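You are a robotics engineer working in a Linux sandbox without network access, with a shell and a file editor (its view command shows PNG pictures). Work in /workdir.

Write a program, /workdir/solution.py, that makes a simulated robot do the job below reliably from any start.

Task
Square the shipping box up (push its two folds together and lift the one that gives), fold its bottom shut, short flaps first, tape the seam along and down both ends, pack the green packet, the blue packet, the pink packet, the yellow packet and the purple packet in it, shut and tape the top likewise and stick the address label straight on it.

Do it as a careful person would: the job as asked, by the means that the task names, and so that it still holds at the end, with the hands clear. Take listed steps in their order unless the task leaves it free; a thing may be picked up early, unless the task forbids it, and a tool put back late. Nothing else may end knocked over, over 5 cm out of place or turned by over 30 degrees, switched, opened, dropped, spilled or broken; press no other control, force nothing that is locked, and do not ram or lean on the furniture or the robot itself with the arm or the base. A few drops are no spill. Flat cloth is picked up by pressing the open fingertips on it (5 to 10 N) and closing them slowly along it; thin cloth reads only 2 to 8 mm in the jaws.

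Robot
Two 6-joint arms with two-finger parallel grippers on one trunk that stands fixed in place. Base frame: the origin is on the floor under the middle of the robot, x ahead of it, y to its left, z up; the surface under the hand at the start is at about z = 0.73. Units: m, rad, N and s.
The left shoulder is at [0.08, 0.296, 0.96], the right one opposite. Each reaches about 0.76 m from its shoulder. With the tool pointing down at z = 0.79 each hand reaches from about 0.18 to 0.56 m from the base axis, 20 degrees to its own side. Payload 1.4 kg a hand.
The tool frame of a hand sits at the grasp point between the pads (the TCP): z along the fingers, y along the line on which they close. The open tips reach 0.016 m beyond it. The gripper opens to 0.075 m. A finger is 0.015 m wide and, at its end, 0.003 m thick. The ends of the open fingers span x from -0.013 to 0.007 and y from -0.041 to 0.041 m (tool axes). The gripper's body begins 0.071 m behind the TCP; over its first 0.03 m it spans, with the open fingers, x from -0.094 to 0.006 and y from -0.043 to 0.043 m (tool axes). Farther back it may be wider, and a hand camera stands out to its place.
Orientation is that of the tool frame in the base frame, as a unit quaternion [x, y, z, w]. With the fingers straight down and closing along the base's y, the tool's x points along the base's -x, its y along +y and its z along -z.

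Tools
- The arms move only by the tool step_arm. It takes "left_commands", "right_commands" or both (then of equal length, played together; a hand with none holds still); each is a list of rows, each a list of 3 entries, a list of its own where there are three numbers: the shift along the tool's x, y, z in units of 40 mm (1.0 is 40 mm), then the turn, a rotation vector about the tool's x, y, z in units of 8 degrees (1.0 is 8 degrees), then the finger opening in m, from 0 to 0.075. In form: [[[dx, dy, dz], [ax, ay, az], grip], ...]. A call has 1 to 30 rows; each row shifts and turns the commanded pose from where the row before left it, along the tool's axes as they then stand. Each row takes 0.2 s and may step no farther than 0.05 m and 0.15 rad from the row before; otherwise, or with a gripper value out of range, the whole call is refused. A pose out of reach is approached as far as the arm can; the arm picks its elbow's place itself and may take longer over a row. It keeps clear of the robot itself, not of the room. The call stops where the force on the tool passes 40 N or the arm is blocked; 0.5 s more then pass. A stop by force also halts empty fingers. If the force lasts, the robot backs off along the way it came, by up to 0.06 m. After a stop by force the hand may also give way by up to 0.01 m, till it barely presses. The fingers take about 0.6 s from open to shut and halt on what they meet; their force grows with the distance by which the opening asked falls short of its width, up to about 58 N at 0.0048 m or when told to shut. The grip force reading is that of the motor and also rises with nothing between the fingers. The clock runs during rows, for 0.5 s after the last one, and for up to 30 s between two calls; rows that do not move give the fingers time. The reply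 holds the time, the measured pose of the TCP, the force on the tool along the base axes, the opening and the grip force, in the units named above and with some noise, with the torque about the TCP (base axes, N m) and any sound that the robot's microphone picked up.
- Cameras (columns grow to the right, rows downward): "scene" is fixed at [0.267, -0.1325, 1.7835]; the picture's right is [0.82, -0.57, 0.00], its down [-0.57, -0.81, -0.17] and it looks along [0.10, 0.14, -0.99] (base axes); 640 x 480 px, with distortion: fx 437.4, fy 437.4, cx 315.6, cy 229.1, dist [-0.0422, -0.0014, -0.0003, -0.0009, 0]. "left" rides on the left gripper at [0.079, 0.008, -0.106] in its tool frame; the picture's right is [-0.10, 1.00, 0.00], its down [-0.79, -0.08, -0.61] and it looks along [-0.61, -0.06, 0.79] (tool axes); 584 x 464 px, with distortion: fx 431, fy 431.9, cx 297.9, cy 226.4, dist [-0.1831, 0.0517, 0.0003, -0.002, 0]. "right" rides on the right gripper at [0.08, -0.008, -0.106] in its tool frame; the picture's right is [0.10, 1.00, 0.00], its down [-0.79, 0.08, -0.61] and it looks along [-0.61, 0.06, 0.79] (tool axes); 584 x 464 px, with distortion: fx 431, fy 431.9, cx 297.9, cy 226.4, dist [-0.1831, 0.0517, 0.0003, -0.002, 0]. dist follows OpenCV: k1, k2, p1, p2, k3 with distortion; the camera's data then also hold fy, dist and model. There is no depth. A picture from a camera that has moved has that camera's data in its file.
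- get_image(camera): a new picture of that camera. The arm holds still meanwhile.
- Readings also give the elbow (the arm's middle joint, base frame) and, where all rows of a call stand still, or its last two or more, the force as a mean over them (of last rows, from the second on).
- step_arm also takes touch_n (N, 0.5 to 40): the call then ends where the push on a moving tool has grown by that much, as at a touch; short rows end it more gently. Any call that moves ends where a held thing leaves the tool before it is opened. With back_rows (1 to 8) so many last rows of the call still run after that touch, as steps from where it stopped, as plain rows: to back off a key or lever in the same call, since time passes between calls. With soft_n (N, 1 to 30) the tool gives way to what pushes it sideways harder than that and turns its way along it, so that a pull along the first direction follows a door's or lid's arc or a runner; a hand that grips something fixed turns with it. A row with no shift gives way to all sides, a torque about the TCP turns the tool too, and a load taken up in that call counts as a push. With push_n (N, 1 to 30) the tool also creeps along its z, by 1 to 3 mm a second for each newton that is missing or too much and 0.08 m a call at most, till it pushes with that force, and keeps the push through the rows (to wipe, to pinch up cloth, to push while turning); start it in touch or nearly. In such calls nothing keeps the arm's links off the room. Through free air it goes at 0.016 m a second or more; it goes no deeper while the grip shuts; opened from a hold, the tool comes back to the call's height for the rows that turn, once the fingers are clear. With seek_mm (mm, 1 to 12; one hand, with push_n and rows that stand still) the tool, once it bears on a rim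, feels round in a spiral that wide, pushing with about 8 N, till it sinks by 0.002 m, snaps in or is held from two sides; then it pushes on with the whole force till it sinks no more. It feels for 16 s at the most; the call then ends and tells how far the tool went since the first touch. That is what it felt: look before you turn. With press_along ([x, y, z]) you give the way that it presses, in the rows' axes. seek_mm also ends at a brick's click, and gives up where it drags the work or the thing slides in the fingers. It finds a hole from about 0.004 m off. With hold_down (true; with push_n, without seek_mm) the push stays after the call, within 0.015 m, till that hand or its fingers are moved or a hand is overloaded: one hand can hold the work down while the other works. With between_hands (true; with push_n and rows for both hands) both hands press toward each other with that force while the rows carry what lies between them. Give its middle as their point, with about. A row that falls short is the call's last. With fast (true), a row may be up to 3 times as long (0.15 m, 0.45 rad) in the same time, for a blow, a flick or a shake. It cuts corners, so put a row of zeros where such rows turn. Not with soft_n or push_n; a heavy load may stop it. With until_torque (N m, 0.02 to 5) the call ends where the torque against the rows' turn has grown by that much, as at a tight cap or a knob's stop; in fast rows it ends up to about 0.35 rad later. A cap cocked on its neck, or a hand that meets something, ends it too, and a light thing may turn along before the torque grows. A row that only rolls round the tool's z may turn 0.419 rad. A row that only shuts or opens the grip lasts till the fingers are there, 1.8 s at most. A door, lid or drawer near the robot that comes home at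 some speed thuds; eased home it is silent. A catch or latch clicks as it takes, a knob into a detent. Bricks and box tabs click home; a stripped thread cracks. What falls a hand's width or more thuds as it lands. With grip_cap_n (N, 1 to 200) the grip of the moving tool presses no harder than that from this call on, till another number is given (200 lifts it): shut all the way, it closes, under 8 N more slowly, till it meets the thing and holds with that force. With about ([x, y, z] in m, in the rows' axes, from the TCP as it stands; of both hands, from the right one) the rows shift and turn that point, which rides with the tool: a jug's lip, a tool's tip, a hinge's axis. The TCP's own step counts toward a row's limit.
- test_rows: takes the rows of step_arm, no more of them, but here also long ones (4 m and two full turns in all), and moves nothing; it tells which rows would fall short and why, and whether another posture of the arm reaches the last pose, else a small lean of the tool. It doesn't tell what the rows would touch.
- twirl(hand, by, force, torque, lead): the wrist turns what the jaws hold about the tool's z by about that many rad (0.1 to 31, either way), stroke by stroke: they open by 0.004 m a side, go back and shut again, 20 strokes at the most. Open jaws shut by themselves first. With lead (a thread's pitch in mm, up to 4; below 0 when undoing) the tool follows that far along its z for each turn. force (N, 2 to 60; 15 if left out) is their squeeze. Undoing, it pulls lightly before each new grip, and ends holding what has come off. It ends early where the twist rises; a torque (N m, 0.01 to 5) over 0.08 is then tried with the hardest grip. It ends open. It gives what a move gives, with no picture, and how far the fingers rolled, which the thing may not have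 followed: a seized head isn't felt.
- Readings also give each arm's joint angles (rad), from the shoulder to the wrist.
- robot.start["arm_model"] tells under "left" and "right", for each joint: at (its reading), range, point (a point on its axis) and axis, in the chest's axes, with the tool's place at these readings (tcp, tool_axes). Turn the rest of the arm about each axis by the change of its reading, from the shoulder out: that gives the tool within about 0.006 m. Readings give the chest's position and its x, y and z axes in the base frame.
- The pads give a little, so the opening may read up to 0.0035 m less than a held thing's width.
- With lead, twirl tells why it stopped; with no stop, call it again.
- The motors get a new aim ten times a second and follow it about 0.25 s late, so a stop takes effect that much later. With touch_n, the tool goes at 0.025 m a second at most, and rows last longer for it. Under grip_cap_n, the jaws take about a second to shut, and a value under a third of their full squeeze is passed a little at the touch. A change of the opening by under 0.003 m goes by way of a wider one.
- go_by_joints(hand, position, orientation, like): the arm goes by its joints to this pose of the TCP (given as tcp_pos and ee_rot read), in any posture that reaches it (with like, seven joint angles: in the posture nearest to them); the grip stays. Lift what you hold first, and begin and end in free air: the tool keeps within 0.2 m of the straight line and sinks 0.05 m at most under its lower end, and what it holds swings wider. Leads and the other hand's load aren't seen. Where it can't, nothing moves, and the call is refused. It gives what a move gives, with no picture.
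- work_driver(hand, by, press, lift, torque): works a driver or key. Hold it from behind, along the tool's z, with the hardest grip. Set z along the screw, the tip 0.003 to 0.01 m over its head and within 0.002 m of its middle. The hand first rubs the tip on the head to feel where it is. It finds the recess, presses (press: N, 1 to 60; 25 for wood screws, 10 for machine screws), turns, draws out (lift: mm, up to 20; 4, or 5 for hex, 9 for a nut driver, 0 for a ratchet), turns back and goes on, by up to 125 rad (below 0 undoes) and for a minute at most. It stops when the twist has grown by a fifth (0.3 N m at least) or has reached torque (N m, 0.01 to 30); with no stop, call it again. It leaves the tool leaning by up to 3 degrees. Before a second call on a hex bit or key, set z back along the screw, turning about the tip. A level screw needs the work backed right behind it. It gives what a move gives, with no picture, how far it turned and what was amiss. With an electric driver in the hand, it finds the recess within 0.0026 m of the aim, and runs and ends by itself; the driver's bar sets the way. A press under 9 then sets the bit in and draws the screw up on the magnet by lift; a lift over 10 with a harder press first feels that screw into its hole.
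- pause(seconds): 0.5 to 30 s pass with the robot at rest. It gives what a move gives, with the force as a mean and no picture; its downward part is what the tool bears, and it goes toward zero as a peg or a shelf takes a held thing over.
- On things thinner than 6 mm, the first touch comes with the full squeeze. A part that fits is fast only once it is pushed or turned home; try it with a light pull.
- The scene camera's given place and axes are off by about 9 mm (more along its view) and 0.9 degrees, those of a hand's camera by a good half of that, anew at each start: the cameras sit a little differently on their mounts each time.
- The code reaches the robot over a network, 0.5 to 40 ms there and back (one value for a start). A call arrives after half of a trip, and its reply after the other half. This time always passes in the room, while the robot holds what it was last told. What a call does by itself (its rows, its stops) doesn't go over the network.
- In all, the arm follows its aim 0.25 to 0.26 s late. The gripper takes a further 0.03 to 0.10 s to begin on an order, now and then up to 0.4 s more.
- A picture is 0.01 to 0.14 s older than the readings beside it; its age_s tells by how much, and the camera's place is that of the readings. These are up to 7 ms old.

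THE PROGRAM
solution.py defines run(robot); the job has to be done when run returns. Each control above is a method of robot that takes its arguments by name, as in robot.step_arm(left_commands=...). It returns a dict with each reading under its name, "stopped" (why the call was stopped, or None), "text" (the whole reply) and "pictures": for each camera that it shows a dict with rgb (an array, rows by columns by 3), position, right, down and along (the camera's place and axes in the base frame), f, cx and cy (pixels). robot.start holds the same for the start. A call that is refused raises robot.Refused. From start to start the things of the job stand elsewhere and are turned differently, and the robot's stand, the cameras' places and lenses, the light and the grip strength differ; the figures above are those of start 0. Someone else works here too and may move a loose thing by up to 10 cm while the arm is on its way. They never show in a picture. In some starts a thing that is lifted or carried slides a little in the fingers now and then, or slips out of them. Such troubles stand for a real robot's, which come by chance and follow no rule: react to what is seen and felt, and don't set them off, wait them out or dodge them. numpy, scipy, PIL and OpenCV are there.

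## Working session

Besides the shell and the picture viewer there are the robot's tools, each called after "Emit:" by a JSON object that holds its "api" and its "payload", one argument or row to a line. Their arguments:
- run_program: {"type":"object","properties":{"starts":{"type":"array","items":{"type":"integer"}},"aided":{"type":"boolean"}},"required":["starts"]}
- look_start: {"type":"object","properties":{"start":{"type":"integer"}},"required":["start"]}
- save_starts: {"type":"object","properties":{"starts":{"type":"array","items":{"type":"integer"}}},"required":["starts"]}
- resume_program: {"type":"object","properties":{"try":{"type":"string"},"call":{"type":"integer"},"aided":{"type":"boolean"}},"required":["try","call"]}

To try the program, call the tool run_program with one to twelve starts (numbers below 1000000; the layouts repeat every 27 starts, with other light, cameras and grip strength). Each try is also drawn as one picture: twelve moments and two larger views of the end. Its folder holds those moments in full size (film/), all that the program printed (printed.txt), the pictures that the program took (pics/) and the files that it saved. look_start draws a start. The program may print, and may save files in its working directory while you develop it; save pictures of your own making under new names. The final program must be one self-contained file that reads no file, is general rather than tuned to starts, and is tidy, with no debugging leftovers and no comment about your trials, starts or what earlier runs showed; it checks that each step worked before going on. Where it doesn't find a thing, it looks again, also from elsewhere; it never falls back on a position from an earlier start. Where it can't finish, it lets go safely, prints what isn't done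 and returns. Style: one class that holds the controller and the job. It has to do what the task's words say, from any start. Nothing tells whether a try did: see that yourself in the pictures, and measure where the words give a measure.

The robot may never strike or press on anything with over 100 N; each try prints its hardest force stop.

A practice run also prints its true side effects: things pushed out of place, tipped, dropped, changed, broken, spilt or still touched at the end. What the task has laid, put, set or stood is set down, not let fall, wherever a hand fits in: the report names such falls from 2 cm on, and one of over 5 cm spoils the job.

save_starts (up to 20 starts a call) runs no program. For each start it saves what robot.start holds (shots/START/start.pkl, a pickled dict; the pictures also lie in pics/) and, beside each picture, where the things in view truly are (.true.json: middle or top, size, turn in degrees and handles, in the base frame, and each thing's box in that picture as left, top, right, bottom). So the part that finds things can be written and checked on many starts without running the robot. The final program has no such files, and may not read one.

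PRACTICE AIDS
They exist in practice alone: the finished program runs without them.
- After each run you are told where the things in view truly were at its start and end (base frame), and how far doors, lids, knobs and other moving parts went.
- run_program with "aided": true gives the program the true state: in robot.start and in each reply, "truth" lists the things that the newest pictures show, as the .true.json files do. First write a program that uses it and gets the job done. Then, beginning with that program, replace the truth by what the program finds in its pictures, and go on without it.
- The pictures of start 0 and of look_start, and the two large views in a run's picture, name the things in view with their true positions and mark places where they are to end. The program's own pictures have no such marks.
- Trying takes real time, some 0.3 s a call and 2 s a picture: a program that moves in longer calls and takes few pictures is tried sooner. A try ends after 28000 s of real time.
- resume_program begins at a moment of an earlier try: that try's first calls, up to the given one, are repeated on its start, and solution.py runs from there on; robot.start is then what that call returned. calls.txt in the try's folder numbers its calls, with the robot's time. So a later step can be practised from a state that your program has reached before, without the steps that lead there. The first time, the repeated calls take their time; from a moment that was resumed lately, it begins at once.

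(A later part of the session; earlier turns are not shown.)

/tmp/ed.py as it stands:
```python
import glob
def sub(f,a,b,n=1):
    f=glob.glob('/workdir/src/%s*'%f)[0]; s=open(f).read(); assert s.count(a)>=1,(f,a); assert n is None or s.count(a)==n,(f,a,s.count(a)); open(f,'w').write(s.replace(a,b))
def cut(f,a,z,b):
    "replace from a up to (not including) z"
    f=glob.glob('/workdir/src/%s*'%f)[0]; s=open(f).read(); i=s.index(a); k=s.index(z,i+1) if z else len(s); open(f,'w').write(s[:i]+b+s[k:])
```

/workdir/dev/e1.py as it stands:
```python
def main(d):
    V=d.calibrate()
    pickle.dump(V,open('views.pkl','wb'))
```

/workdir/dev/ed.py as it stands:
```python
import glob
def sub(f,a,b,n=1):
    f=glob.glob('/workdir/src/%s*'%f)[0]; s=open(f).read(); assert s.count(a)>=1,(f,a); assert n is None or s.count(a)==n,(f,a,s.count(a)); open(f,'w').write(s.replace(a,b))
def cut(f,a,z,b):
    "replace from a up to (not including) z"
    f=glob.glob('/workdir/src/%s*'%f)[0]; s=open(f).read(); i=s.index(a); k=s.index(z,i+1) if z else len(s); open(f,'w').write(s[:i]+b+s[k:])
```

```bash
cd /workdir; ls; ls src dev; wc -l src/*; cat /tmp/e1.py | head -150
```

```text
dev
old
pics
runs
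shots
solution.py
src
src_1300
start0
v
dev:
ba.py
ba2.py
cal.pkl
core.py
dl.py
dry.py
e1.py
e10.py
e11.py
e12.py
e13.py
e14.py
e15.py
e16.py
e17.py
e18.py
e19.py
e2.py
e20.py
e21.py
e3.py
e30.py
e4.py
e5.py
e6.py
e7.py
e8.py
e9.py
e_cal.py
ed.py
fitk.py
harness.py
harness_old.py
kin.py
lg.sh
lib.py
mk.py
mk.sh
mkcal.py
mkworlds.py
mont.py
plot.py
recs.py
slips.py
t_a.py
t_anchor.py
t_b.py
t_c.py
t_cal.py
t_fit2.py
t_fric.py
t_g.py
t_label.py
t_pack.py
t_pick.py
t_place.py
t_poses.py
t_short.py
t_tape.py
t_tape2.py
tour27.pkl
tour28.pkl
tour32.pkl
tour34.pkl
tour37.pkl
tour42.pkl
tour47.pkl
tour48.pkl
tour52.pkl
tours.py
views16.pkl
views2.pkl
views7.pkl
views9.pkl
worlds
x1.py

src:
00_head.py
10_arm.py
20_move.py
25_room.py
30_calib.py
35_see.py
40_box.py
42_find.py
45_square.py
50_turn.py
55_flaps.py
60_gun.py
65_tape.py
70_pack.py
75_label.py
80_job.py
   185 src/00_head.py
   112 src/10_arm.py
   129 src/20_move.py
   229 src/25_room.py
   190 src/30_calib.py
   144 src/35_see.py
    61 src/40_box.py
   143 src/42_find.py
   127 src/45_square.py
   129 src/50_turn.py
   112 src/55_flaps.py
   117 src/60_gun.py
    90 src/65_tape.py
   141 src/70_pack.py
    71 src/75_label.py
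    59 src/80_job.py
  2039 total
exec(open('/workdir/dev/ed.py').read())
# head
sub('00','((-0.028, 0.0, 0.0), UPRIGHT, (0.029, 0.038, 0.001))]','((-0.028, 0.0, -0.013), UPRIGHT, (0.029, 0.038, 0.015))]')
sub('00','NAMES = {name','''# The hand can't set packets down at the long walls, so it pushes them there by opening its fingers beside them.
# The fingertips' steps are given as a place across the seam, a height and an opening.
SHOVES = {"green": ((-0.03, 0.05, 0.0), (-0.03, 0.017, 0.0), (-0.015, 0.017, 0.03), (-0.008, 0.017, OPEN), (-0.008, 0.05, 0.06)),
          "blue": ((0.004, 0.05, 0.0), (0.004, 0.017, 0.0), (0.002, 0.017, 0.03), (0.0, 0.017, 0.06), (0.0, 0.05, 0.05))}
NAMES = {name''')
sub('00','''class OutOfReach(Setback):
    """The robot has ended a move short of its goal without touching anything."""''','''class Halted(Setback):
    """The robot has ended a move early without touching anything."""''')
sub('00','''        self.way_back = self.gun_hold = self.gun_home = None
''','''        self.way_back = self.gun_hold = self.gun_home = None
        self.hold_down = None  # the waypoint at which the right hand keeps the long flaps shut
        self.veer = 0.0  # by how much the gun turns from the seam toward its far end, to stay in reach
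''')
sub('00','OVERFOLD = 144','SPRUNG = 50  # the angle to which long flaps spring back\nOVERFOLD = 144')
# motion
cut('20','            if self.state["stopped"] or "out of reach"','    @staticmethod\n    def rows_between','''            self.heed_stop(tracks)

    def heed_stop(self, moved):
        """A stop takes the strain off both arms. An arm that only sags under its load may be taken for blocked."""
        stop = self.state["stopped"]
        if not stop and "out of reach" not in self.state["text"]:
            return
        near = all(np.linalg.norm(self.pose(hand)[0] - self.target(hand)[0]) < 0.04 for hand in moved)
        for hand in HANDS if stop else moved:
            jac, load = self.wrench_map(hand, self.joints(hand))
            self.goal[hand], self.aim[hand] = self.joints(hand), self.joints(hand) + jac @ load / STIFFNESS
            self.lead[hand], self.push[hand] = np.zeros(6), np.zeros(6)
            self.adrift.add(hand)
        raise Setback(stop) if stop and not ("blocked" in stop and near) else Halted(stop or "a pose is out of reach")

    def resync(self):
        """After a stop the robot's aim is known only roughly. Set it anew, and take up the hold on the flaps again."""
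        for hand in sorted(self.adrift):
            place, rot = self.forward(hand, self.aim[hand])[:2]
            back = np.array(self.state["chest axes"]).T @ self.base[0].T
            place = self.state["chest position"] + back @ (place - self.base[1])
            with suppress(self.robot.Refused):
                self.state = self.robot.go_by_joints(hand=hand, position=place.tolist(),
                                                     orientation=Rotation.from_matrix(back @ rot).as_quat().tolist(),
                                                     like=self.state[hand + "_joint angles"])
                if not self.state["stopped"]:
                    self.adrift.discard(hand)
        if self.hold_down and not self.push["right"].any():
            self.move(0.06, right=self.hold_down)

''')
sub('20','''    def tips(self, hand):''','''    def free_hands(self):
        return HANDS[:1] if self.hold_down else HANDS

    def tips(self, hand):''')
# room
cut('25','    def travel(','    @staticmethod\n    def check','''    def travel(self, hand, goal, opening=None, speed=0.2):
        """Go to joint readings through free air. If the robot finds the way too near its other arm, take a wider one."""
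        opening = self.grip[hand] if opening is None else opening
        if np.abs(goal - self.goal[hand]).max() < 1e-3 and opening == self.grip[hand]:
            return
        for apart in (1.8, 2.2, 2.8, 3.4):
            self.resync()
            path = self.find_way(hand, goal, {self.grip[hand], opening}, apart)
            self.grip[hand] = opening
            with suppress(Halted):
                return self.swing(speed, **{hand: path})
        raise Setback("the %s arm can't get there" % hand)

    def approach(self, name, **choices):
        """Bring one hand or both to the starts of their routes, see that the thing they go for is still there, and aim anew."""
        self.check(min(choice.score for choice in choices.values()) > 0, "there is no room to get at the " + NAMES[name])
        hand, choice = next(iter(choices.items()))
        other, path = self.body(OTHER[hand], self.goal[OTHER[hand]]), choice.path[:1 if len(choices) > 1 else None]
        if min(self.room(self.body(hand, q), stack(FIXED), other)[1] for q in path) < 2.5:
            self.park(OTHER[hand])
        for hand, choice in choices.items():
            self.travel(hand, choice.path[0], choice.route[0].opening)
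        before = self.pose_of(name)
        self.confirm(name, hand)
        centre, change = self.pose_of(name)[0], self.pose_of(name)[1] @ before[1].T
        for choice in choices.values():
            choice.route[:] = [way._replace(place=centre + change @ (way.place - before[0]), rot=change @ way.rot) for way in choice.route]

''')
# cameras
sub('30','''        """A new picture, with the calibrated place of its camera."""
''','''        """A new picture, with the calibrated place of its camera. A hand first comes to rest."""
        if name in HANDS:
            self.state = self.robot.pause(seconds=0.5)
''')
# finding
sub('42','''        return Sighting(seen > 0.25 and score > 0.3 * seen and share > 0.5, score / max(seen, 0.25) + 2 * share, seen, pose(*values))
''','''        merit = score / max(seen, 0.25) + 2 * share
        return Sighting(seen > 0.25 and score > 0.05 * seen and share > 0.5 and merit > 1.35, merit, seen, pose(*values))

    def pose_of(self, name):
        return self.box if name == "box" else self.things[name]
''')
sub('42','''        if off > max(tolerance, 0.012 * (found.seen < 0.6 and name != "box")):
''','''        if off > (0.012 if found.seen < 0.6 and (tolerance or name != "box") else tolerance):
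''')
sub('42','bool(off > max(tolerance, 0.012))','bool(off > 0.025)')
sub('42','self.follow(other, views[:1], 0.02)','self.follow(other, views[:1], 0.007)')
sub('42','''        for count, hand in enumerate((None, None) + HANDS * 3):''','''        for count, hand in enumerate((None, None) + self.free_hands() * 3):''')
sub('42','''            around = (self.box if name == "box" else self.things[name])[0]
            views = [self.look("scene")] + (self.peek(hand, around + self.random.normal(0, 0.012 * count, 3) * [1, 1, 0]) if hand else [])
''','''            around = self.pose_of(name)[0] + self.random.normal(0, 0.012 * count, 3) * [1, 1, 0]
            views = [self.look("scene")] + (self.peek(hand, around) if hand else [])
''')
sub('42','0.015 if name == "box" else 0.0','0.004 if name == "box" else 0.0')
cut('42','    def peek(',None,'''    def peek(self, hand, point, nearest=0.22):
        """A picture of a point from a hand, if it finds a place from which the point shows above its fingers."""
        self.park(OTHER[hand])
        scene, (eye, lens), other = self.blocks(), self.mount[hand], self.body(OTHER[hand], self.goal[OTHER[hand]])
        ahead = heading(point - ARM_ROOT * [1, SIDE[hand], 1])

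        def judge(floor, yaw, pitch, roll, distance):
            sight = about(Z, yaw) @ about(Y, 90 + pitch) @ about(Z, roll)
            place, tool = point - sight[:, 2] * distance, sight @ about(X, -13) @ lens.T
            hidden = self.first_hit(place, (point + 0.1 * (place - point))[None], scene)[0] < 1
            score, route, path = self.rate(hand, [Way(place - tool @ eye, tool, self.grip[hand])], [scene], [other], floor)
            return score - hidden, route, path

        choice = self.best_of(judge, [ahead - 45, 35, -180, nearest], [ahead + 45, 85, 180, nearest + 0.15], enough=1.4)
        if choice.score < 0.7:
            return []
        self.travel(hand, choice.path[0])
        return [self.look(hand)]

    def park(self, *hands):
        """Move some hands, or both, out of the way, unless they are holding the flaps."""
        for hand in sorted(set(hands or HANDS) & set(self.free_hands()), key=lambda hand: -self.pose(hand)[0][2]):
            self.travel(hand, PARK)
''')
# squaring
sub('45','''            self.move_both(0.1, [lifted(27)] * 2)
            self.move_both(0.05, [ways(27, 11, 22), ways(38, 14, 11)])
''','''            self.move_both(0.06, [lifted(27)] * 2 + [ways(27, 11, 22), ways(38, 14, 11)])
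''')
sub('45','''        box, ways = self.box, partial(self.on_folds, self.box)
        self.approach("box", **self.plan_square(box))
''','''        self.approach("box", **self.plan_square(self.box))
        box, ways = self.box, partial(self.on_folds, self.box)
''')
sub('40','''    def slid(self, x, y, swing):''','''    def slid(self, x, y, swing, shares=(0, 0.25, 0.5, 0.75, 1)):''')
sub('40','for share in np.linspace(0, 1, 5)]','for share in shares]')
# turning
sub('50','''        self.approach("box", **choices)
        self.box, self.maybe = self.rolled(pair, *values)[-1], [self.box]
''','''        self.carry_box(choices, self.rolled(pair, *values)[-1])
```

```bash
cd /workdir; cat dev/ed.py; cat dev/harness.py; cat dev/mk.py; diff -rq src /tmp/src_055
```

```text
import glob
def sub(f,a,b,n=1):
    f=glob.glob('/workdir/src/%s*'%f)[0]; s=open(f).read(); assert s.count(a)>=1,(f,a); assert n is None or s.count(a)==n,(f,a,s.count(a)); open(f,'w').write(s.replace(a,b))
def cut(f,a,z,b):
    "replace from a up to (not including) z"
    f=glob.glob('/workdir/src/%s*'%f)[0]; s=open(f).read(); i=s.index(a); k=s.index(z,i+1) if z else len(s); open(f,'w').write(s[:i]+b+s[k:])

# ======================= development harness =======================
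import pickle, time, base64, zlib, traceback, copy, sys
np.set_printoptions(precision=3,suppress=True,linewidth=200)
DEV=[]; DRY=False
TN=dict(green='green packet',blue='blue packet',pink='pink packet',yellow='yellow packet',purple='purple packet',label='address label',gun='red tape gun')
WALLS=('left','right','front','back')
def plain(v):
    if isinstance(v,(Box,Way,Choice)): return (type(v).__name__,)+tuple(plain(x) for x in v)
    if isinstance(v,list): return [plain(x) for x in v]
    return copy.deepcopy(v)
def unplain(v):
    if isinstance(v,tuple) and len(v) and isinstance(v[0],str) and v[0] in('Box','Way','Choice'): return globals()[v[0]](*[unplain(x) for x in v[1:]])
    if isinstance(v,list): return [unplain(x) for x in v]
    return v
def kabsch(A,B):
    a,b=A.mean(0),B.mean(0); U,_,Vt=np.linalg.svd((B-b).T@(A-a)); R=U@np.diag([1,1,np.linalg.det(U@Vt)])@Vt; return R,b-R@a
def fit_truth(T,last=None):
    sk=[t['now'] if k!='back wall' else 180-t['now'] for k,t in T.items() if k.endswith(' wall')]
    sk=np.mean(sk) if sk else last.skew
    fl=np.zeros((2,4)) if last is None else last.flaps.copy()
    for e,en in enumerate(('bottom','top')):
        for i,w in enumerate(WALLS):
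            if f'{w} {en} flap' in T: fl[e,i]=T[f'{w} {en} flap']['now']
    P=BoxPacker.panels(Box(np.zeros(3),np.eye(3),sk,fl)); A=[];B=[]
    for i,w in enumerate(WALLS):
        k='shipping box' if w=='front' else w+' wall'
        if k in T: A.append(P[i][0]); B.append(T[k]['centre'])
        for e,en in enumerate(('bottom','top')):
            t=T.get(f'{w} {en} flap')
            if t: c,R,h=P[4+4*e+i]; A+=[c,c-R[:,1]*h[1]]; B+=[t['centre'],t['pivot']]
    R,t=kabsch(np.array(A),np.array(B))
    return Box(t,R,sk,fl)
class Spy:
    def __init__(s,robot,dev): s.r=robot; s.start=robot.start; s.Refused=robot.Refused; s.dev=dev
    def __getattr__(s,name):
        def call(**kw):
            r=getattr(s.r,name)(**kw); s.dev.heard(name,kw,r); return r
        return call
class Dev(BoxPacker):
    SKIP=('robot','state','records','out','T','cpu','random')
    def __init__(s,robot,saved=None):
        DEV[:]=[s]; s.records=[]; s.out=open('log.txt','w'); s.T={}; s.calls=0; s.K=None; s.tbox=None; s.done=0; s.cpu=time.process_time(); s.summary=[]
        if saved and 'calls' in saved:
            s.robot=Spy(robot,s); s.random=np.random.default_rng(0); s.state=robot.start if 'left_tcp_pos' in robot.start else saved['state']
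        else: BoxPacker.__init__(s,Spy(robot,s))
        s.__dict__.update({k:unplain(v) for k,v in (saved or {}).items() if k not in s.SKIP})
        s.resumed=s.done; s.done=0; s.see(robot.start)
    def snapshot(s,skip=()): return {k:plain(v) for k,v in s.__dict__.items() if k not in s.SKIP+skip}
    def see(s,r):
        for t in r.get('truth') or []: s.T[t['name'].replace('shipping box ','')]=dict(t,call=s.calls)
    def say(s,*a): print('#%d'%s.calls,*a,file=s.out,flush=True)
    def heard(s,name,kw,r):
        s.calls+=1; s.see(r)
        s.records.append(dict(n=s.calls,name=name,kw=kw,reply={k:v for k,v in r.items() if k!='pictures'},snap=None if DRY else s.snapshot(('lens','cargo','way_back','summary'))))
        if 'left_tcp_pos' in r and name!='test_rows':
            s.state=r; o='%.1f'%r['clock']
            if DRY: return
            for h in HANDS:
                if h+'_commands' in kw or kw.get('hand')==h:
                    p,R=s.pose(h); g,G=s.target(h)
                    o+=' |%s %s e%s %.1fd F%s g%.1f/%.0f'%(h[0],p.round(3),((p-g)*1000).round(0),np.degrees(np.linalg.norm(turn_of(R@G.T))),s.effort(h).round(0),r[h+'_finger_gap']*1000,r[h+'_finger_force'])
            extra=[l for l in r['text'].split('\n') if not l.startswith(('clock','left_','right_','chest','left joints','right joints','stops so far'))]
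            f=sys._getframe(2); names=[]
            while f and len(names)<2:
                if f.f_code.co_name not in('send','move','swing','move_both','fingers','call','wrapped','roll_tape','resync'): names.append(f.f_code.co_name)
                f=f.f_back
            s.say(' ',names[0],o,r['stopped'] or '',' '.join(extra))
            if s.K and 'travel' not in names: s.truths(names[0])
    def look(s,name):
        v=BoxPacker.look(s,name)
        cv2.imwrite('v%04d_%s.png'%(s.calls,name),v['rgb'][:,:,::-1])
        s.records[-1]['view']={k:x for k,x in v.items() if k not in('rgb','clear')}; v['n']=s.calls
        return v
    def true_box(s):
        T={k:t for k,t in s.T.items() if t['call']==s.calls}
        if sum('flap' in k for k in T)<2: return None
        b=fit_truth(T,s.tbox); s.tbox=b; K,t=s.K
        return b._replace(centre=K.T@(b.centre-t),rot=K.T@b.rot)
    def true_thing(s,name):
        t=s.T.get(TN[name]); K,sh=s.K
        return t and t['call']==s.calls and (K.T@(np.array(t['centre'])-sh),t['yaw']-heading(K[:,0]),t['tilt'])
    def truths(s,where):
        b=s.true_box(); o=''
        if b:
            o='box %s d%s rot%s skew %.0f %s'%(b.centre.round(3),((b.centre-s.box.centre)*1000).round(0),np.degrees(turn_of(b.rot@s.box.rot.T)).round(0),b.skew,' '.join('%.0f'%a for a in b.flaps[s.upper_end()]))
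        for h,n in s.holding.items():
            t=n and s.true_thing(n)
            if t and n=='gun':
                c,G=s.gun_pose(); o+=' gun slip %s'%((t[0]-c)@G*1000).round(0)
                if where=='tape_seam': o+=' roller %s'%(s.roller()*1000).round(0)
            elif t: p,R=s.pose(h); o+=' %s in hand %s yaw %.0f tilt %.0f'%(n,((t[0]-p)@R*1000).round(0),t[1],t[2])
        if where in('set_down','shove','fetch','stick_label','take_stock'):
            for n in (*PACKETS,'label'):
                t=s.true_thing(n)
                if t and b and np.all(np.abs((t[0]-b.centre)@b.rot)[:2]<(0.13,0.1)) and (n=='label' or where!='stick_label'):
                    F=s.seam()[1]; o+=' %s%s %.0f/%.0f'%(n[:2],((t[0]-np.r_[b.centre[:2],FLOOR])@F*1000).round(0),(t[1]-heading(F[:,0])+90)%180-90,t[2])
        if o: s.say('      T',o)
    def mark(s,name):
        d=s.snapshot(); d['state']={k:v for k,v in s.state.items() if k!='pictures'}
        pickle.dump(d,open('ck_%s.pkl'%name,'wb'))
    def attempt(s,title,step):
        if s.done<s.resumed: s.done+=1; return True
        if s.done>=STOP: raise KeyboardInterrupt
        s.mark('%02d'%s.done); s.say('STEP',s.done,title,'t=%.0f cpu=%.0f'%(s.state['clock'],time.process_time()-s.cpu))
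        def run():
            try: step()
            except Setback as e:
                s.say('SETBACK',e,' < '.join(f.name for f in traceback.extract_tb(e.__traceback__)[::-1] if f.name not in('wrapped','check','run')))
                if DRY: raise KeyboardInterrupt
                raise
        ok=BoxPacker.attempt(s,title,run); s.done+=1
        if not DRY: pickle.dump(s.records,open('rec.pkl','wb'))
        return ok
    def get_bearings(s):
        BoxPacker.get_bearings(s)
        s.say('edge %.3f'%s.edge,'leaflet',(s.fixed[2][0]-s.fixed[2][1]@[0,0,0.17]),'box',s.box.centre,'%.0f'%(heading(s.box.rot[:,0])-90),{k:v[0][:2].round(2).tolist() for k,v in s.things.items()})
        N=[k for k in s.things if TN[k] in s.T]
        if len(N)>3:
            A=np.array([s.things[k][0] for k in N]); B=np.array([s.T[TN[k]]['centre'] for k in N]); A[:,2]=B[:,2]=0
            s.K=kabsch(np.vstack([A,A+Z]),np.vstack([B,B+Z])); s.say('frame yaw %.1f'%heading(s.K[0][:,0]),'errors',(np.linalg.norm(A@s.K[0].T+s.K[1]-B,axis=1)*1000).round(1))
    def locate(s,name,views,expected,reach,searched=None):
        f=BoxPacker.locate(s,name,views,expected,reach,searched)
        if name=='box' or len(views)>1 or reach>0.02 or (not f.sure and f.seen>0.25) or np.linalg.norm(f.pose[0]-expected[0])>0.005:
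            e=''
            if s.K and name!='box':
                t=s.true_thing(name)
                if t: e='err %s %.0f'%(((f.pose[0]-t[0])*1000).round(0),(heading(f.pose[1][:,0])-t[1]+45)%90-45)
            elif s.K:
                b=s.true_box()
                if b: e='err %s rot%s skew %.0f/%.0f'%(((f.pose[0]-b.centre)*1000).round(0),np.degrees(turn_of(f.pose.rot@b.rot.T)).round(0),f.pose.skew,b.skew)
            s.say('    see',name,len(views),reach,'SURE' if f.sure else 'no','merit %.2f seen %.2f'%f[1:3],'off',((f.pose[0]-expected[0])*1000).round(0),e)
        return f
    def take_stock(s,name='box'):
        BoxPacker.take_stock(s,name)
        if s.K: s.truths('take_stock')
    def approach(s,name,**c):
        s.say('APPROACH',sys._getframe(1).f_code.co_name,name,*['%s %.2f %s'%(h,x.score,'' if x.values is None else x.values.round(2)) for h,x in c.items()])
        s.summary.append((sys._getframe(1).f_code.co_name,min(x.score for x in c.values())))
        BoxPacker.approach(s,name,**c)
    def find_spot(s,*a):
        t=time.process_time(); r=BoxPacker.find_spot(s,*a); s.say('SPOT',sys._getframe(1).f_code.co_name,'%.2f'%r[0],r[1],'room %.2f'%a[0](*r[1]),{h:round(float(c.score),2) for h,c in r[2].items()},'%.1fs'%(time.process_time()-t))
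        s.summary.append(('spot',r[0])); return r
    def bend(s,hand,pair):
        r=BoxPacker.bend(s,hand,pair); s.say('    bend',hand,'%.0f'%r); return r
def run(robot):
    saved=pickle.loads(zlib.decompress(base64.b64decode(SAVED))) if SAVED else None
    if saved and 'calls' not in saved: saved=saved.get(tuple(np.round(robot.start['pictures']['scene']['position'],3)))
    d=Dev(robot,saved)
    try: main(d)
    except KeyboardInterrupt: pass
    except Exception: print(traceback.format_exc()[-700:]); d.say(traceback.format_exc())
    finally:
        d.say('END t=%.0f cpu=%.0f'%(d.state['clock'],time.process_time()-d.cpu)); d.mark('end'); pickle.dump(d.records,open('rec.pkl','wb'))
STOP=99
def main(d): d.work()
#!/usr/bin/env python3
"""mk.py [exp.py] [runs/X/ck_NN.pkl | runs/X@call] [stop=N] | final"""
import sys,glob,pickle,base64,zlib
src=''.join(open(f).read() for f in sorted(glob.glob('/workdir/src/*.py')))
saved=''; extra=''
for a in sys.argv[1:]:
    if a.endswith('.py'): extra+=open(a).read()
    elif a.startswith('stop='): extra+='\nSTOP=%s\n'%a[5:]
    elif a!='final':
        if '@' in a:
            R,n=a.split('@'); n=int(n); d=pickle.load(open(R+'/ck_end.pkl','rb')); rec=[r for r in pickle.load(open(R+'/rec.pkl','rb')) if r['n']<=n]
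            d.update(rec[-1]['snap']); d['state']=[x for x in rec if 'left_tcp_pos' in x['reply']][-1]['reply']
        else: d=pickle.load(open(a,'rb'))
        saved=base64.b64encode(zlib.compress(pickle.dumps(d))).decode(); print('resume at call',d['calls'])
if 'final' not in sys.argv: src=src.split('\n\ndef run(robot)')[0]+open('/workdir/dev/harness.py').read()+extra+'\nSAVED=%r\n'%saved
compile(src,'s','exec'); open('/workdir/solution.py','w').write(src)
Files src/00_head.py and /tmp/src_055/00_head.py differ
```

```bash
cd /workdir; sed -n '150,400p' /tmp/e1.py
```

```text
    def carry_box(self, choices, result):
        """Squeeze the box between both hands and take it along their routes."""
        self.approach("box", **choices)
        self.box, self.maybe = result, [self.box]
''')
cut('50','    def steer(','        self.approach("box", **{hand: choice})','''    def steer(self, x, y, swing):
        """Slide the box to a place, swinging it round: by an upright long flap, or else between both hands."""
        if self.flap_angle(LONG) > 20:
            states = self.slid(x, y, swing, ROLLING)
            return self.carry_box(self.plan_roll(LONG, states), states[-1])
        states = self.slid(x, y, swing)
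        (hand, choice), = self.plan_steer(states).items()
        if choice.score < 0.5:
            states = self.slid(*states[2].centre[:2], swing / 2)
            (hand, choice), = self.plan_steer(states).items()
''')
cut('50','        wanted = 0.6',None,'''        wanted = 0.6
        for _ in range(4):
            if fit() > wanted:
                choices = plan()
                if min(choice.score for choice in choices.values()) > wanted:
                    return choices
            score, first, _ = self.find_spot(room, routes, low, high, first)
            wanted = min(wanted, score - 0.25)
            self.check(score > 0, "there is no room to work on the box")
            self.steer(*first[:2], first[2] - heading(self.seam()[1][:, 0]))
        raise Setback("the box doesn't get to its place")
''')
# flaps
sub('55','''        self.check(bent, "the short flaps don't go down")
''','''        self.check(bent, "the short flaps don't go down")
        self.take_stock()
''')
sub('55','''        self.move(0.06, right=[Way(*(a + (b - a) * share for a, b in zip(*right[7:9]))) for share in np.minimum(np.arange(8) / 5, 1)]
                  + [self.bear_down("right", right[-1], 13.5)])
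''','''        hold = self.bear_down("right", right[-1], 13.5)
        self.move(0.06, right=[Way(*(a + (b - a) * share for a, b in zip(*right[7:9]))) for share in np.minimum(np.arange(8) / 5, 1)] + [hold])
        self.hold_down = hold
''')
sub('55','self.gun_sweep(slice(5))','self.gun_sweep(slice(6))')
# taping
sub('65','''        rot = frame @ about(Y, -tilt) @''','''        rot = frame @ about(Z, self.veer * np.clip(along / END, 0, 1)) @ about(Y, -tilt) @''')
sub('65','''            (-END - 0.014, -tail, 0, -90), (-END, -tail, 0, -90), (-END, 0.014, 0, -90), (-END + 0.03, 0, 0), (-0.06, 0, 0),
            (0, 0, -10), (0.06, 0, -25), (0.085, 0, LAST_TILT), (END + 0.018, 0, LAST_TILT), (END, -tail, LAST_TILT, 90),
''','''            (-END - 0.014, 0.05, 0, -90), (-END - 0.014, -tail, 0, -90), (-END, -tail, 0, -90), (-END, 0.014, 0, -90), (-END + 0.03, 0, 0),
            (-0.06, 0, 0), (0, 0, -10), (0.06, 0, -25), (0.085, 0, LAST_TILT), (END + 0.018, 0.01, LAST_TILT), (END, -tail, LAST_TILT, 90),
''')
sub('65','slice(4, None)','slice(5, None)')
sub('65','''        self.travel("left", self.posture("left", *self.tape_route()[0][:2]), speed=0.15)
''','''        self.travel("left", self.posture("left", *self.tape_route()[0][:2]), speed=0.15)
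        self.move(0.08, left=self.tape_route()[1])
''')
sub('65','''        self.springy, level = False, self.roller()[2] - ROLLER_RADIUS
''','''        self.springy, self.hold_down, level = False, None, self.roller()[2] - ROLLER_RADIUS
''')
cut('65','    def seal(',None,'''    def ready_gun(self):
        self.stow_gun(self.box.centre[1] + 0.32)
        self.check(self.ready_grasp().score > 0.2, "the gun doesn't lie ready")

    def aim_tape(self):
        """See where the box has got to under the hand that holds it, and let the gun veer as far as its reach needs."""
        views = self.peek("left", self.seam()[0] + Z * 0.005, 0.3)
        self.check(self.follow("box", views + [self.look("scene")], 0.0)[0] > 0.25, "the box isn't in sight")
        for self.veer in (0, 3, 6, 9):
            if self.tape_room() > 0.8:
                return
        if self.tape_room() < 0.3:
            self.hold_down = None
            raise Setback("the seam is out of the gun's reach")

    def seal(self):
        """Shut the long flaps of the upper end over the short ones and tape them."""
        if not self.hold_down:
            self.veer = 0
            self.fold_short()
            choices = self.bring_box([0.3, 0.03, 15], [0.47, 0.22, 50], ((0.37, 0.06, 29), (0.425, 0.08, 32))[self.upper_end()],
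                                     self.tape_room, lambda: dict(self.plan_long(), hold=self.plan_hold()))
            self.ready_gun()
            self.fold_long({hand: choices[hand] for hand in ("right", "left")})
        self.aim_tape()
        self.ready_gun()
        self.take_gun(self.ready_grasp())
        self.tape_seam()
''')
# packing
sub('70','''        """A way down into the box that ends with the packet's lowest edge on its slot, or as little above it as the hand allows."""''',
'''        """A way down into the box till the packet's lowest edge is on its slot, or as little above it as may be, and on to any shove."""''')
sub('70','''                    for share in (0, 0.25, 0.5, 0.78, 1)]
''','''                    for share in (0, 0.25, 0.5, 0.78, 1)] + [
                touch(self.inside(0, *step[:2]), frame @ about(Y, -lean) @ leaning(0, 0, spin), step[2]) for step in SHOVES.get(name, ())]
''')
sub('70','''            for hand in HANDS:
                ahead =''','''            for hand in self.free_hands():
                ahead =''')
cut('70','    def set_down(','    def in_box(','''    def set_down(self, hand, route):
        """Set a packet down along a route, and open the fingers. The loosened jaws let it turn flat as it lands."""
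        self.travel(hand, self.posture(hand, *route[0][:2]))
        way_in = [way._replace(opening=0.0) for way in route]
        self.move(0.12, **{hand: way_in[:-1]})
        self.check(self.state[hand + "_finger_gap"] > 0.015, "a packet has slipped out of the fingers")
        self.move(0.04, 1, dict(grip_cap_n=4), **{hand: way_in[-1]})
        self.let_go(hand)
        self.move(0.1, 2, dict(grip_cap_n=200), **{hand: route[-1]})

''')
sub('70','self.holding[hand], self.way_back = name, pick','self.holding[hand], self.way_back = name, pick.route')
cut('70','        for _ in range(4):\n            picks',None,'''        for drags in range(5):
            picks = {hand: self.plan_pick(name, hand, self.things[name]) for hand in places}
            hand = max(picks, key=lambda hand: min(picks[hand].score, places[hand].score + 0.2))
            if picks[hand].score > 0.5 or drags == 4:
                break
            self.drag(name, lambda pose: max(self.plan_pick(name, hand, pose, tries=24).score for hand in places))
        self.park(OTHER[hand])
        self.grasp(name, hand, picks[hand])
        way_in, shove, (along, across, height, turned) = places[hand].route[:5], places[hand].route[5:], SLOTS[name]
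        self.set_down(hand, way_in)
        across = np.sign(across) * ((WIDTH - PACKETS[name][1]) / 2 - 0.002) if shove else across
        self.things[name] = self.inside(along, across, height + PACKETS[name][2] / 2), self.seam()[1] @ about(Z, turned)
        if shove:
            self.move(0.08, 2, **{hand: [way_in[3], shove[0]]})
            self.move(0.05, 2, **{hand: shove[1:-1]})
        self.move(0.14, **{hand: (shove[-1:] or way_in[3:4]) + way_in[2::-1]})
        self.park(hand)

    def pack(self, name):
        """See a packet into the box. The flaps may hide it there; then it counts as packed if it isn't anywhere else."""
        self.take_stock()
        if not self.packed and not self.in_box(name):
            self.bring_box([0.32, 0.05, 68], [0.4, 0.2, 90], (0.35, 0.09, 80), self.pack_room, self.plan_short)
        if name in self.lost and not self.in_box(name):
            self.take_stock(name)
        if not self.in_box(name):
            self.fetch(name)
        self.lost.add(name)
        self.follow(name, [self.look("scene")], 0.0)
        self.lost.discard(name)
        self.check(self.in_box(name), "the %s isn't in the box" % NAMES[name])
        centre, rot = self.things.pop(name)
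        self.packed[name] = (self.box.rot.T @ (centre - self.box.centre), self.box.rot.T @ rot)
''')
# label
sub('75','self.travel("right", PARK)\n','self.park("right")\n')
sub('75','''"the label isn't straight on the box")
''','''"the label isn't straight on the box")
        del self.things["label"]
''')
sub('75',' and pat it all over. Returns its pose."""',' and pat it all over."""')
# job
cut('80','    def recover(','    def work(','''    def recover(self, keep_hold=False):
        """Take the strain off the arms, draw them back and clear them. The right hand may keep its hold on the flaps."""
        if not keep_hold or self.hold_down and np.linalg.norm(self.pose("right")[0] - self.hold_down.place) > 0.03:
            self.hold_down = None
        for hand, name in self.holding.items():
            if name in self.things and self.state[hand + "_finger_gap"] < 0.01:
                self.things[name] = np.r_[self.tips(hand)[:2], HEIGHTS[name]], self.things[name][1]
                self.lost.add(name)
                self.let_go(hand)
        with suppress(Setback):
            self.send({hand: [(self.joints(hand), 0.0 if self.holding[hand] else np.clip(self.state[hand + "_finger_gap"] + 0.008, 0.02, OPEN),
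                               np.zeros(6))] * 5 for hand in self.free_hands()}, grip_cap_n=200)
        for hand in self.free_hands():
            place, rot = self.target(hand)
            if np.abs(self.goal[hand] - PARK).max() > 0.1:
                with suppress(Setback):
                    self.move(0.08, **{hand: Way(place - rot[:, 2] * 0.025 + Z * 0.02, rot)})
        if self.springy and not self.hold_down:
            self.box, self.springy = self.with_flaps(LONG, SPRUNG), False
        self.clear_hands()

    def clear_hands(self):
        """Put down what the hands hold, and park them."""
        for hand in sorted(HANDS, key=lambda hand: self.holding[hand] is not None):
            if self.holding[hand] == "gun":
                self.lay_gun(*self.things["gun"])
            elif self.holding[hand] in PACKETS:
                self.set_down(hand, self.way_back)
            self.park(hand)

    def attempt(self, title, step):
        """Carry out a step; after a setback, recover and try it again. Returns whether it worked."""
        for count in range(TRIES):
            try:
                if count:
                    self.recover(keep_hold=count != 4)
                step()
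                return True
            except Exception as trouble:
                print("%s: %s" % (title, trouble))
        with suppress(Exception):
            self.recover()
        return False

''')
sub('00','TRIES = 6','TRIES = 7')
```

```bash
cd /workdir; cp /tmp/src_055/* src/; python3 - <<'E'
s=open('/tmp/e1.py').read()
s=s.replace("sub('00','''        self.way_back = self.gun_hold","sub('10','''        self.way_back = self.gun_hold")
open('/tmp/e1.py','w').write(s)
E
python3 /tmp/e1.py; cat dev/dry.py
```

```text
#!/usr/bin/env python3
"""dry.py [-v] layouts... : the whole job with an ideal fake robot and no perception; worlds from dev/worlds/N.pkl"""
import sys,os,pickle,glob,time
os.environ['OMP_NUM_THREADS']=os.environ['OPENBLAS_NUM_THREADS']='1'
import numpy as np
exec(compile(''.join(open(f).read() for f in sorted(glob.glob('/workdir/src/*.py')))+open('/workdir/dev/harness.py').read(),'sol','exec'))
DRY=True; SEE='see=1' in sys.argv
class Fake:
    class Refused(Exception): pass
    def __init__(s,start): s.start=start; s.t=0
    def reply(s):
        d=DEV[0]; r=dict(s.start,text='',stopped=None,clock=s.t,heard='rip, rip, rip')
        for h in HANDS: r[h+'_joint angles']=list(np.insert(d.goal[h],2,0)); r[h+'_finger_gap']=d.grip[h]
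        return r
    def step_arm(s,**k):
        s.t+=0.5+0.2*max(len(k.get(h+'_commands',[])) for h in HANDS); return s.reply()
    def pause(s,seconds): s.t+=seconds; return s.reply()
    def get_image(s,camera):
        d=DEV[0]; v=dict(zip(('place','rot'),d.camera_pose(camera)),name=camera); img=np.full((480,640,3) if camera=='scene' else (464,584,3),150,np.uint8)
        items=[('box',b) for b in d.panels(d.box)]+[(n,b) for n,(c,R) in d.packed.items() for b in placed(SOLIDS[n],d.box.centre+d.box.rot@c,d.box.rot@R)]
        items+=[(n,b) for n,p in d.things.items() if n not in d.holding.values() and n not in GONE for b in placed(OUTLINES[n],*(MOVED.get(n) or p))]
        faces=[]
        for n,(c,R,h) in items:
            col=np.array([240,240,240.]) if n=='label' else 130*np.exp(1.5*np.array([HUES[n][0],0,HUES[n][1]]))
            for ax in range(3):
                for sg in(1,-1):
                    P=c+(CORNERS[CORNERS[:,ax]==sg]*h)@R.T
                    if sg*R[:,ax]@(v['place']-P[0])>0: faces.append((P[:,2].max()+(n=='label')*0.002,P,col*(0.8+0.2*abs(R[2,ax]))))
        for _,P,col in sorted(faces,key=lambda f:f[0]):
            px=d.project(v,P)
            if (px!=-99).all(): cv2.fillConvexPoly(img,cv2.convexHull((px*8).astype(np.int32)),np.clip(col,0,255).tolist(),cv2.LINE_AA,3)
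        return dict(pictures={camera:dict(rgb=img)},text='')
MOVED={}; GONE=set()
class Seeing(Dev):
    def mark(s,n): Dev.mark(s,'%d_%s'%(s.layout,n))
    def check(s,c,t):
        if not c and not any(w in t for w in('missed','roller','feeder')): raise Setback(t)
class Dry(Dev):
    def take_stock(s,name='box'): s.maybe=[]; s.park()
    def confirm(s,*a): pass
    def look(s,*a): pass
    def locate(s,*a): return Sighting(False,0,1,None)
    def mark(s,n): Dev.mark(s,'%d_%s'%(s.layout,n))
    def check(s,c,t):
        if not c and not any(w in t for w in('missed','roller')): raise Setback(t)
def dry(i,first=1,seed=0):
    os.makedirs('/tmp/dry',exist_ok=True); os.chdir('/tmp/dry')
    start=pickle.load(open('/workdir/shots/0/start.pkl','rb')); f=Fake(start); d=(Seeing if SEE else Dry)(f); d.out=open('log%d.txt'%i,'w')
    W=pickle.load(open(f'/workdir/dev/worlds/{i}.pkl' if first==1 else f'ck_{i}_{first:02d}.pkl','rb'))
    d.__dict__.update({k:unplain(v) for k,v in W.items() if k in d.__dict__ and k not in d.SKIP}); d.layout=i; d.resumed=first; d.done=0; d.K=None; d.summary=[]; d.random=np.random.default_rng(seed)
    d.grey={n:np.float32([0,0,np.log(155)]) for n in d.lens}
    d.state=f.reply(); t=time.process_time()
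    try: d.work()
    except KeyboardInterrupt: pass
    except Exception: print(traceback.format_exc())
    d.mark('end')
    bad=[l.strip() for l in open('log%d.txt'%i) if 'SETBACK' in l]
    print('%2d'%i,'step',d.done,'%.0fs cpu %.0f'%(f.t,time.process_time()-t),'low:',' '.join('%s=%.2f'%x for x in d.summary if x[1]<0.6),*bad,flush=True)
if __name__=='__main__':
    A=[a for a in sys.argv[1:] if '=' not in a]; O=dict(a.split('=') for a in sys.argv[1:] if '=' in a)
    STOP=int(O.get('stop',99)); TRIES=1
    import builtins; _p=builtins.print
    def print(*a,**k):
        if not(a and isinstance(a[0],str) and a[0].startswith('The box is')): _p(*a,**k)
    for i in (map(int,A) if A else range(int(O.get('half',0)),27,2 if 'half' in O else 1)): dry(i,int(O.get('first',1)),int(O.get('seed',0)))
```

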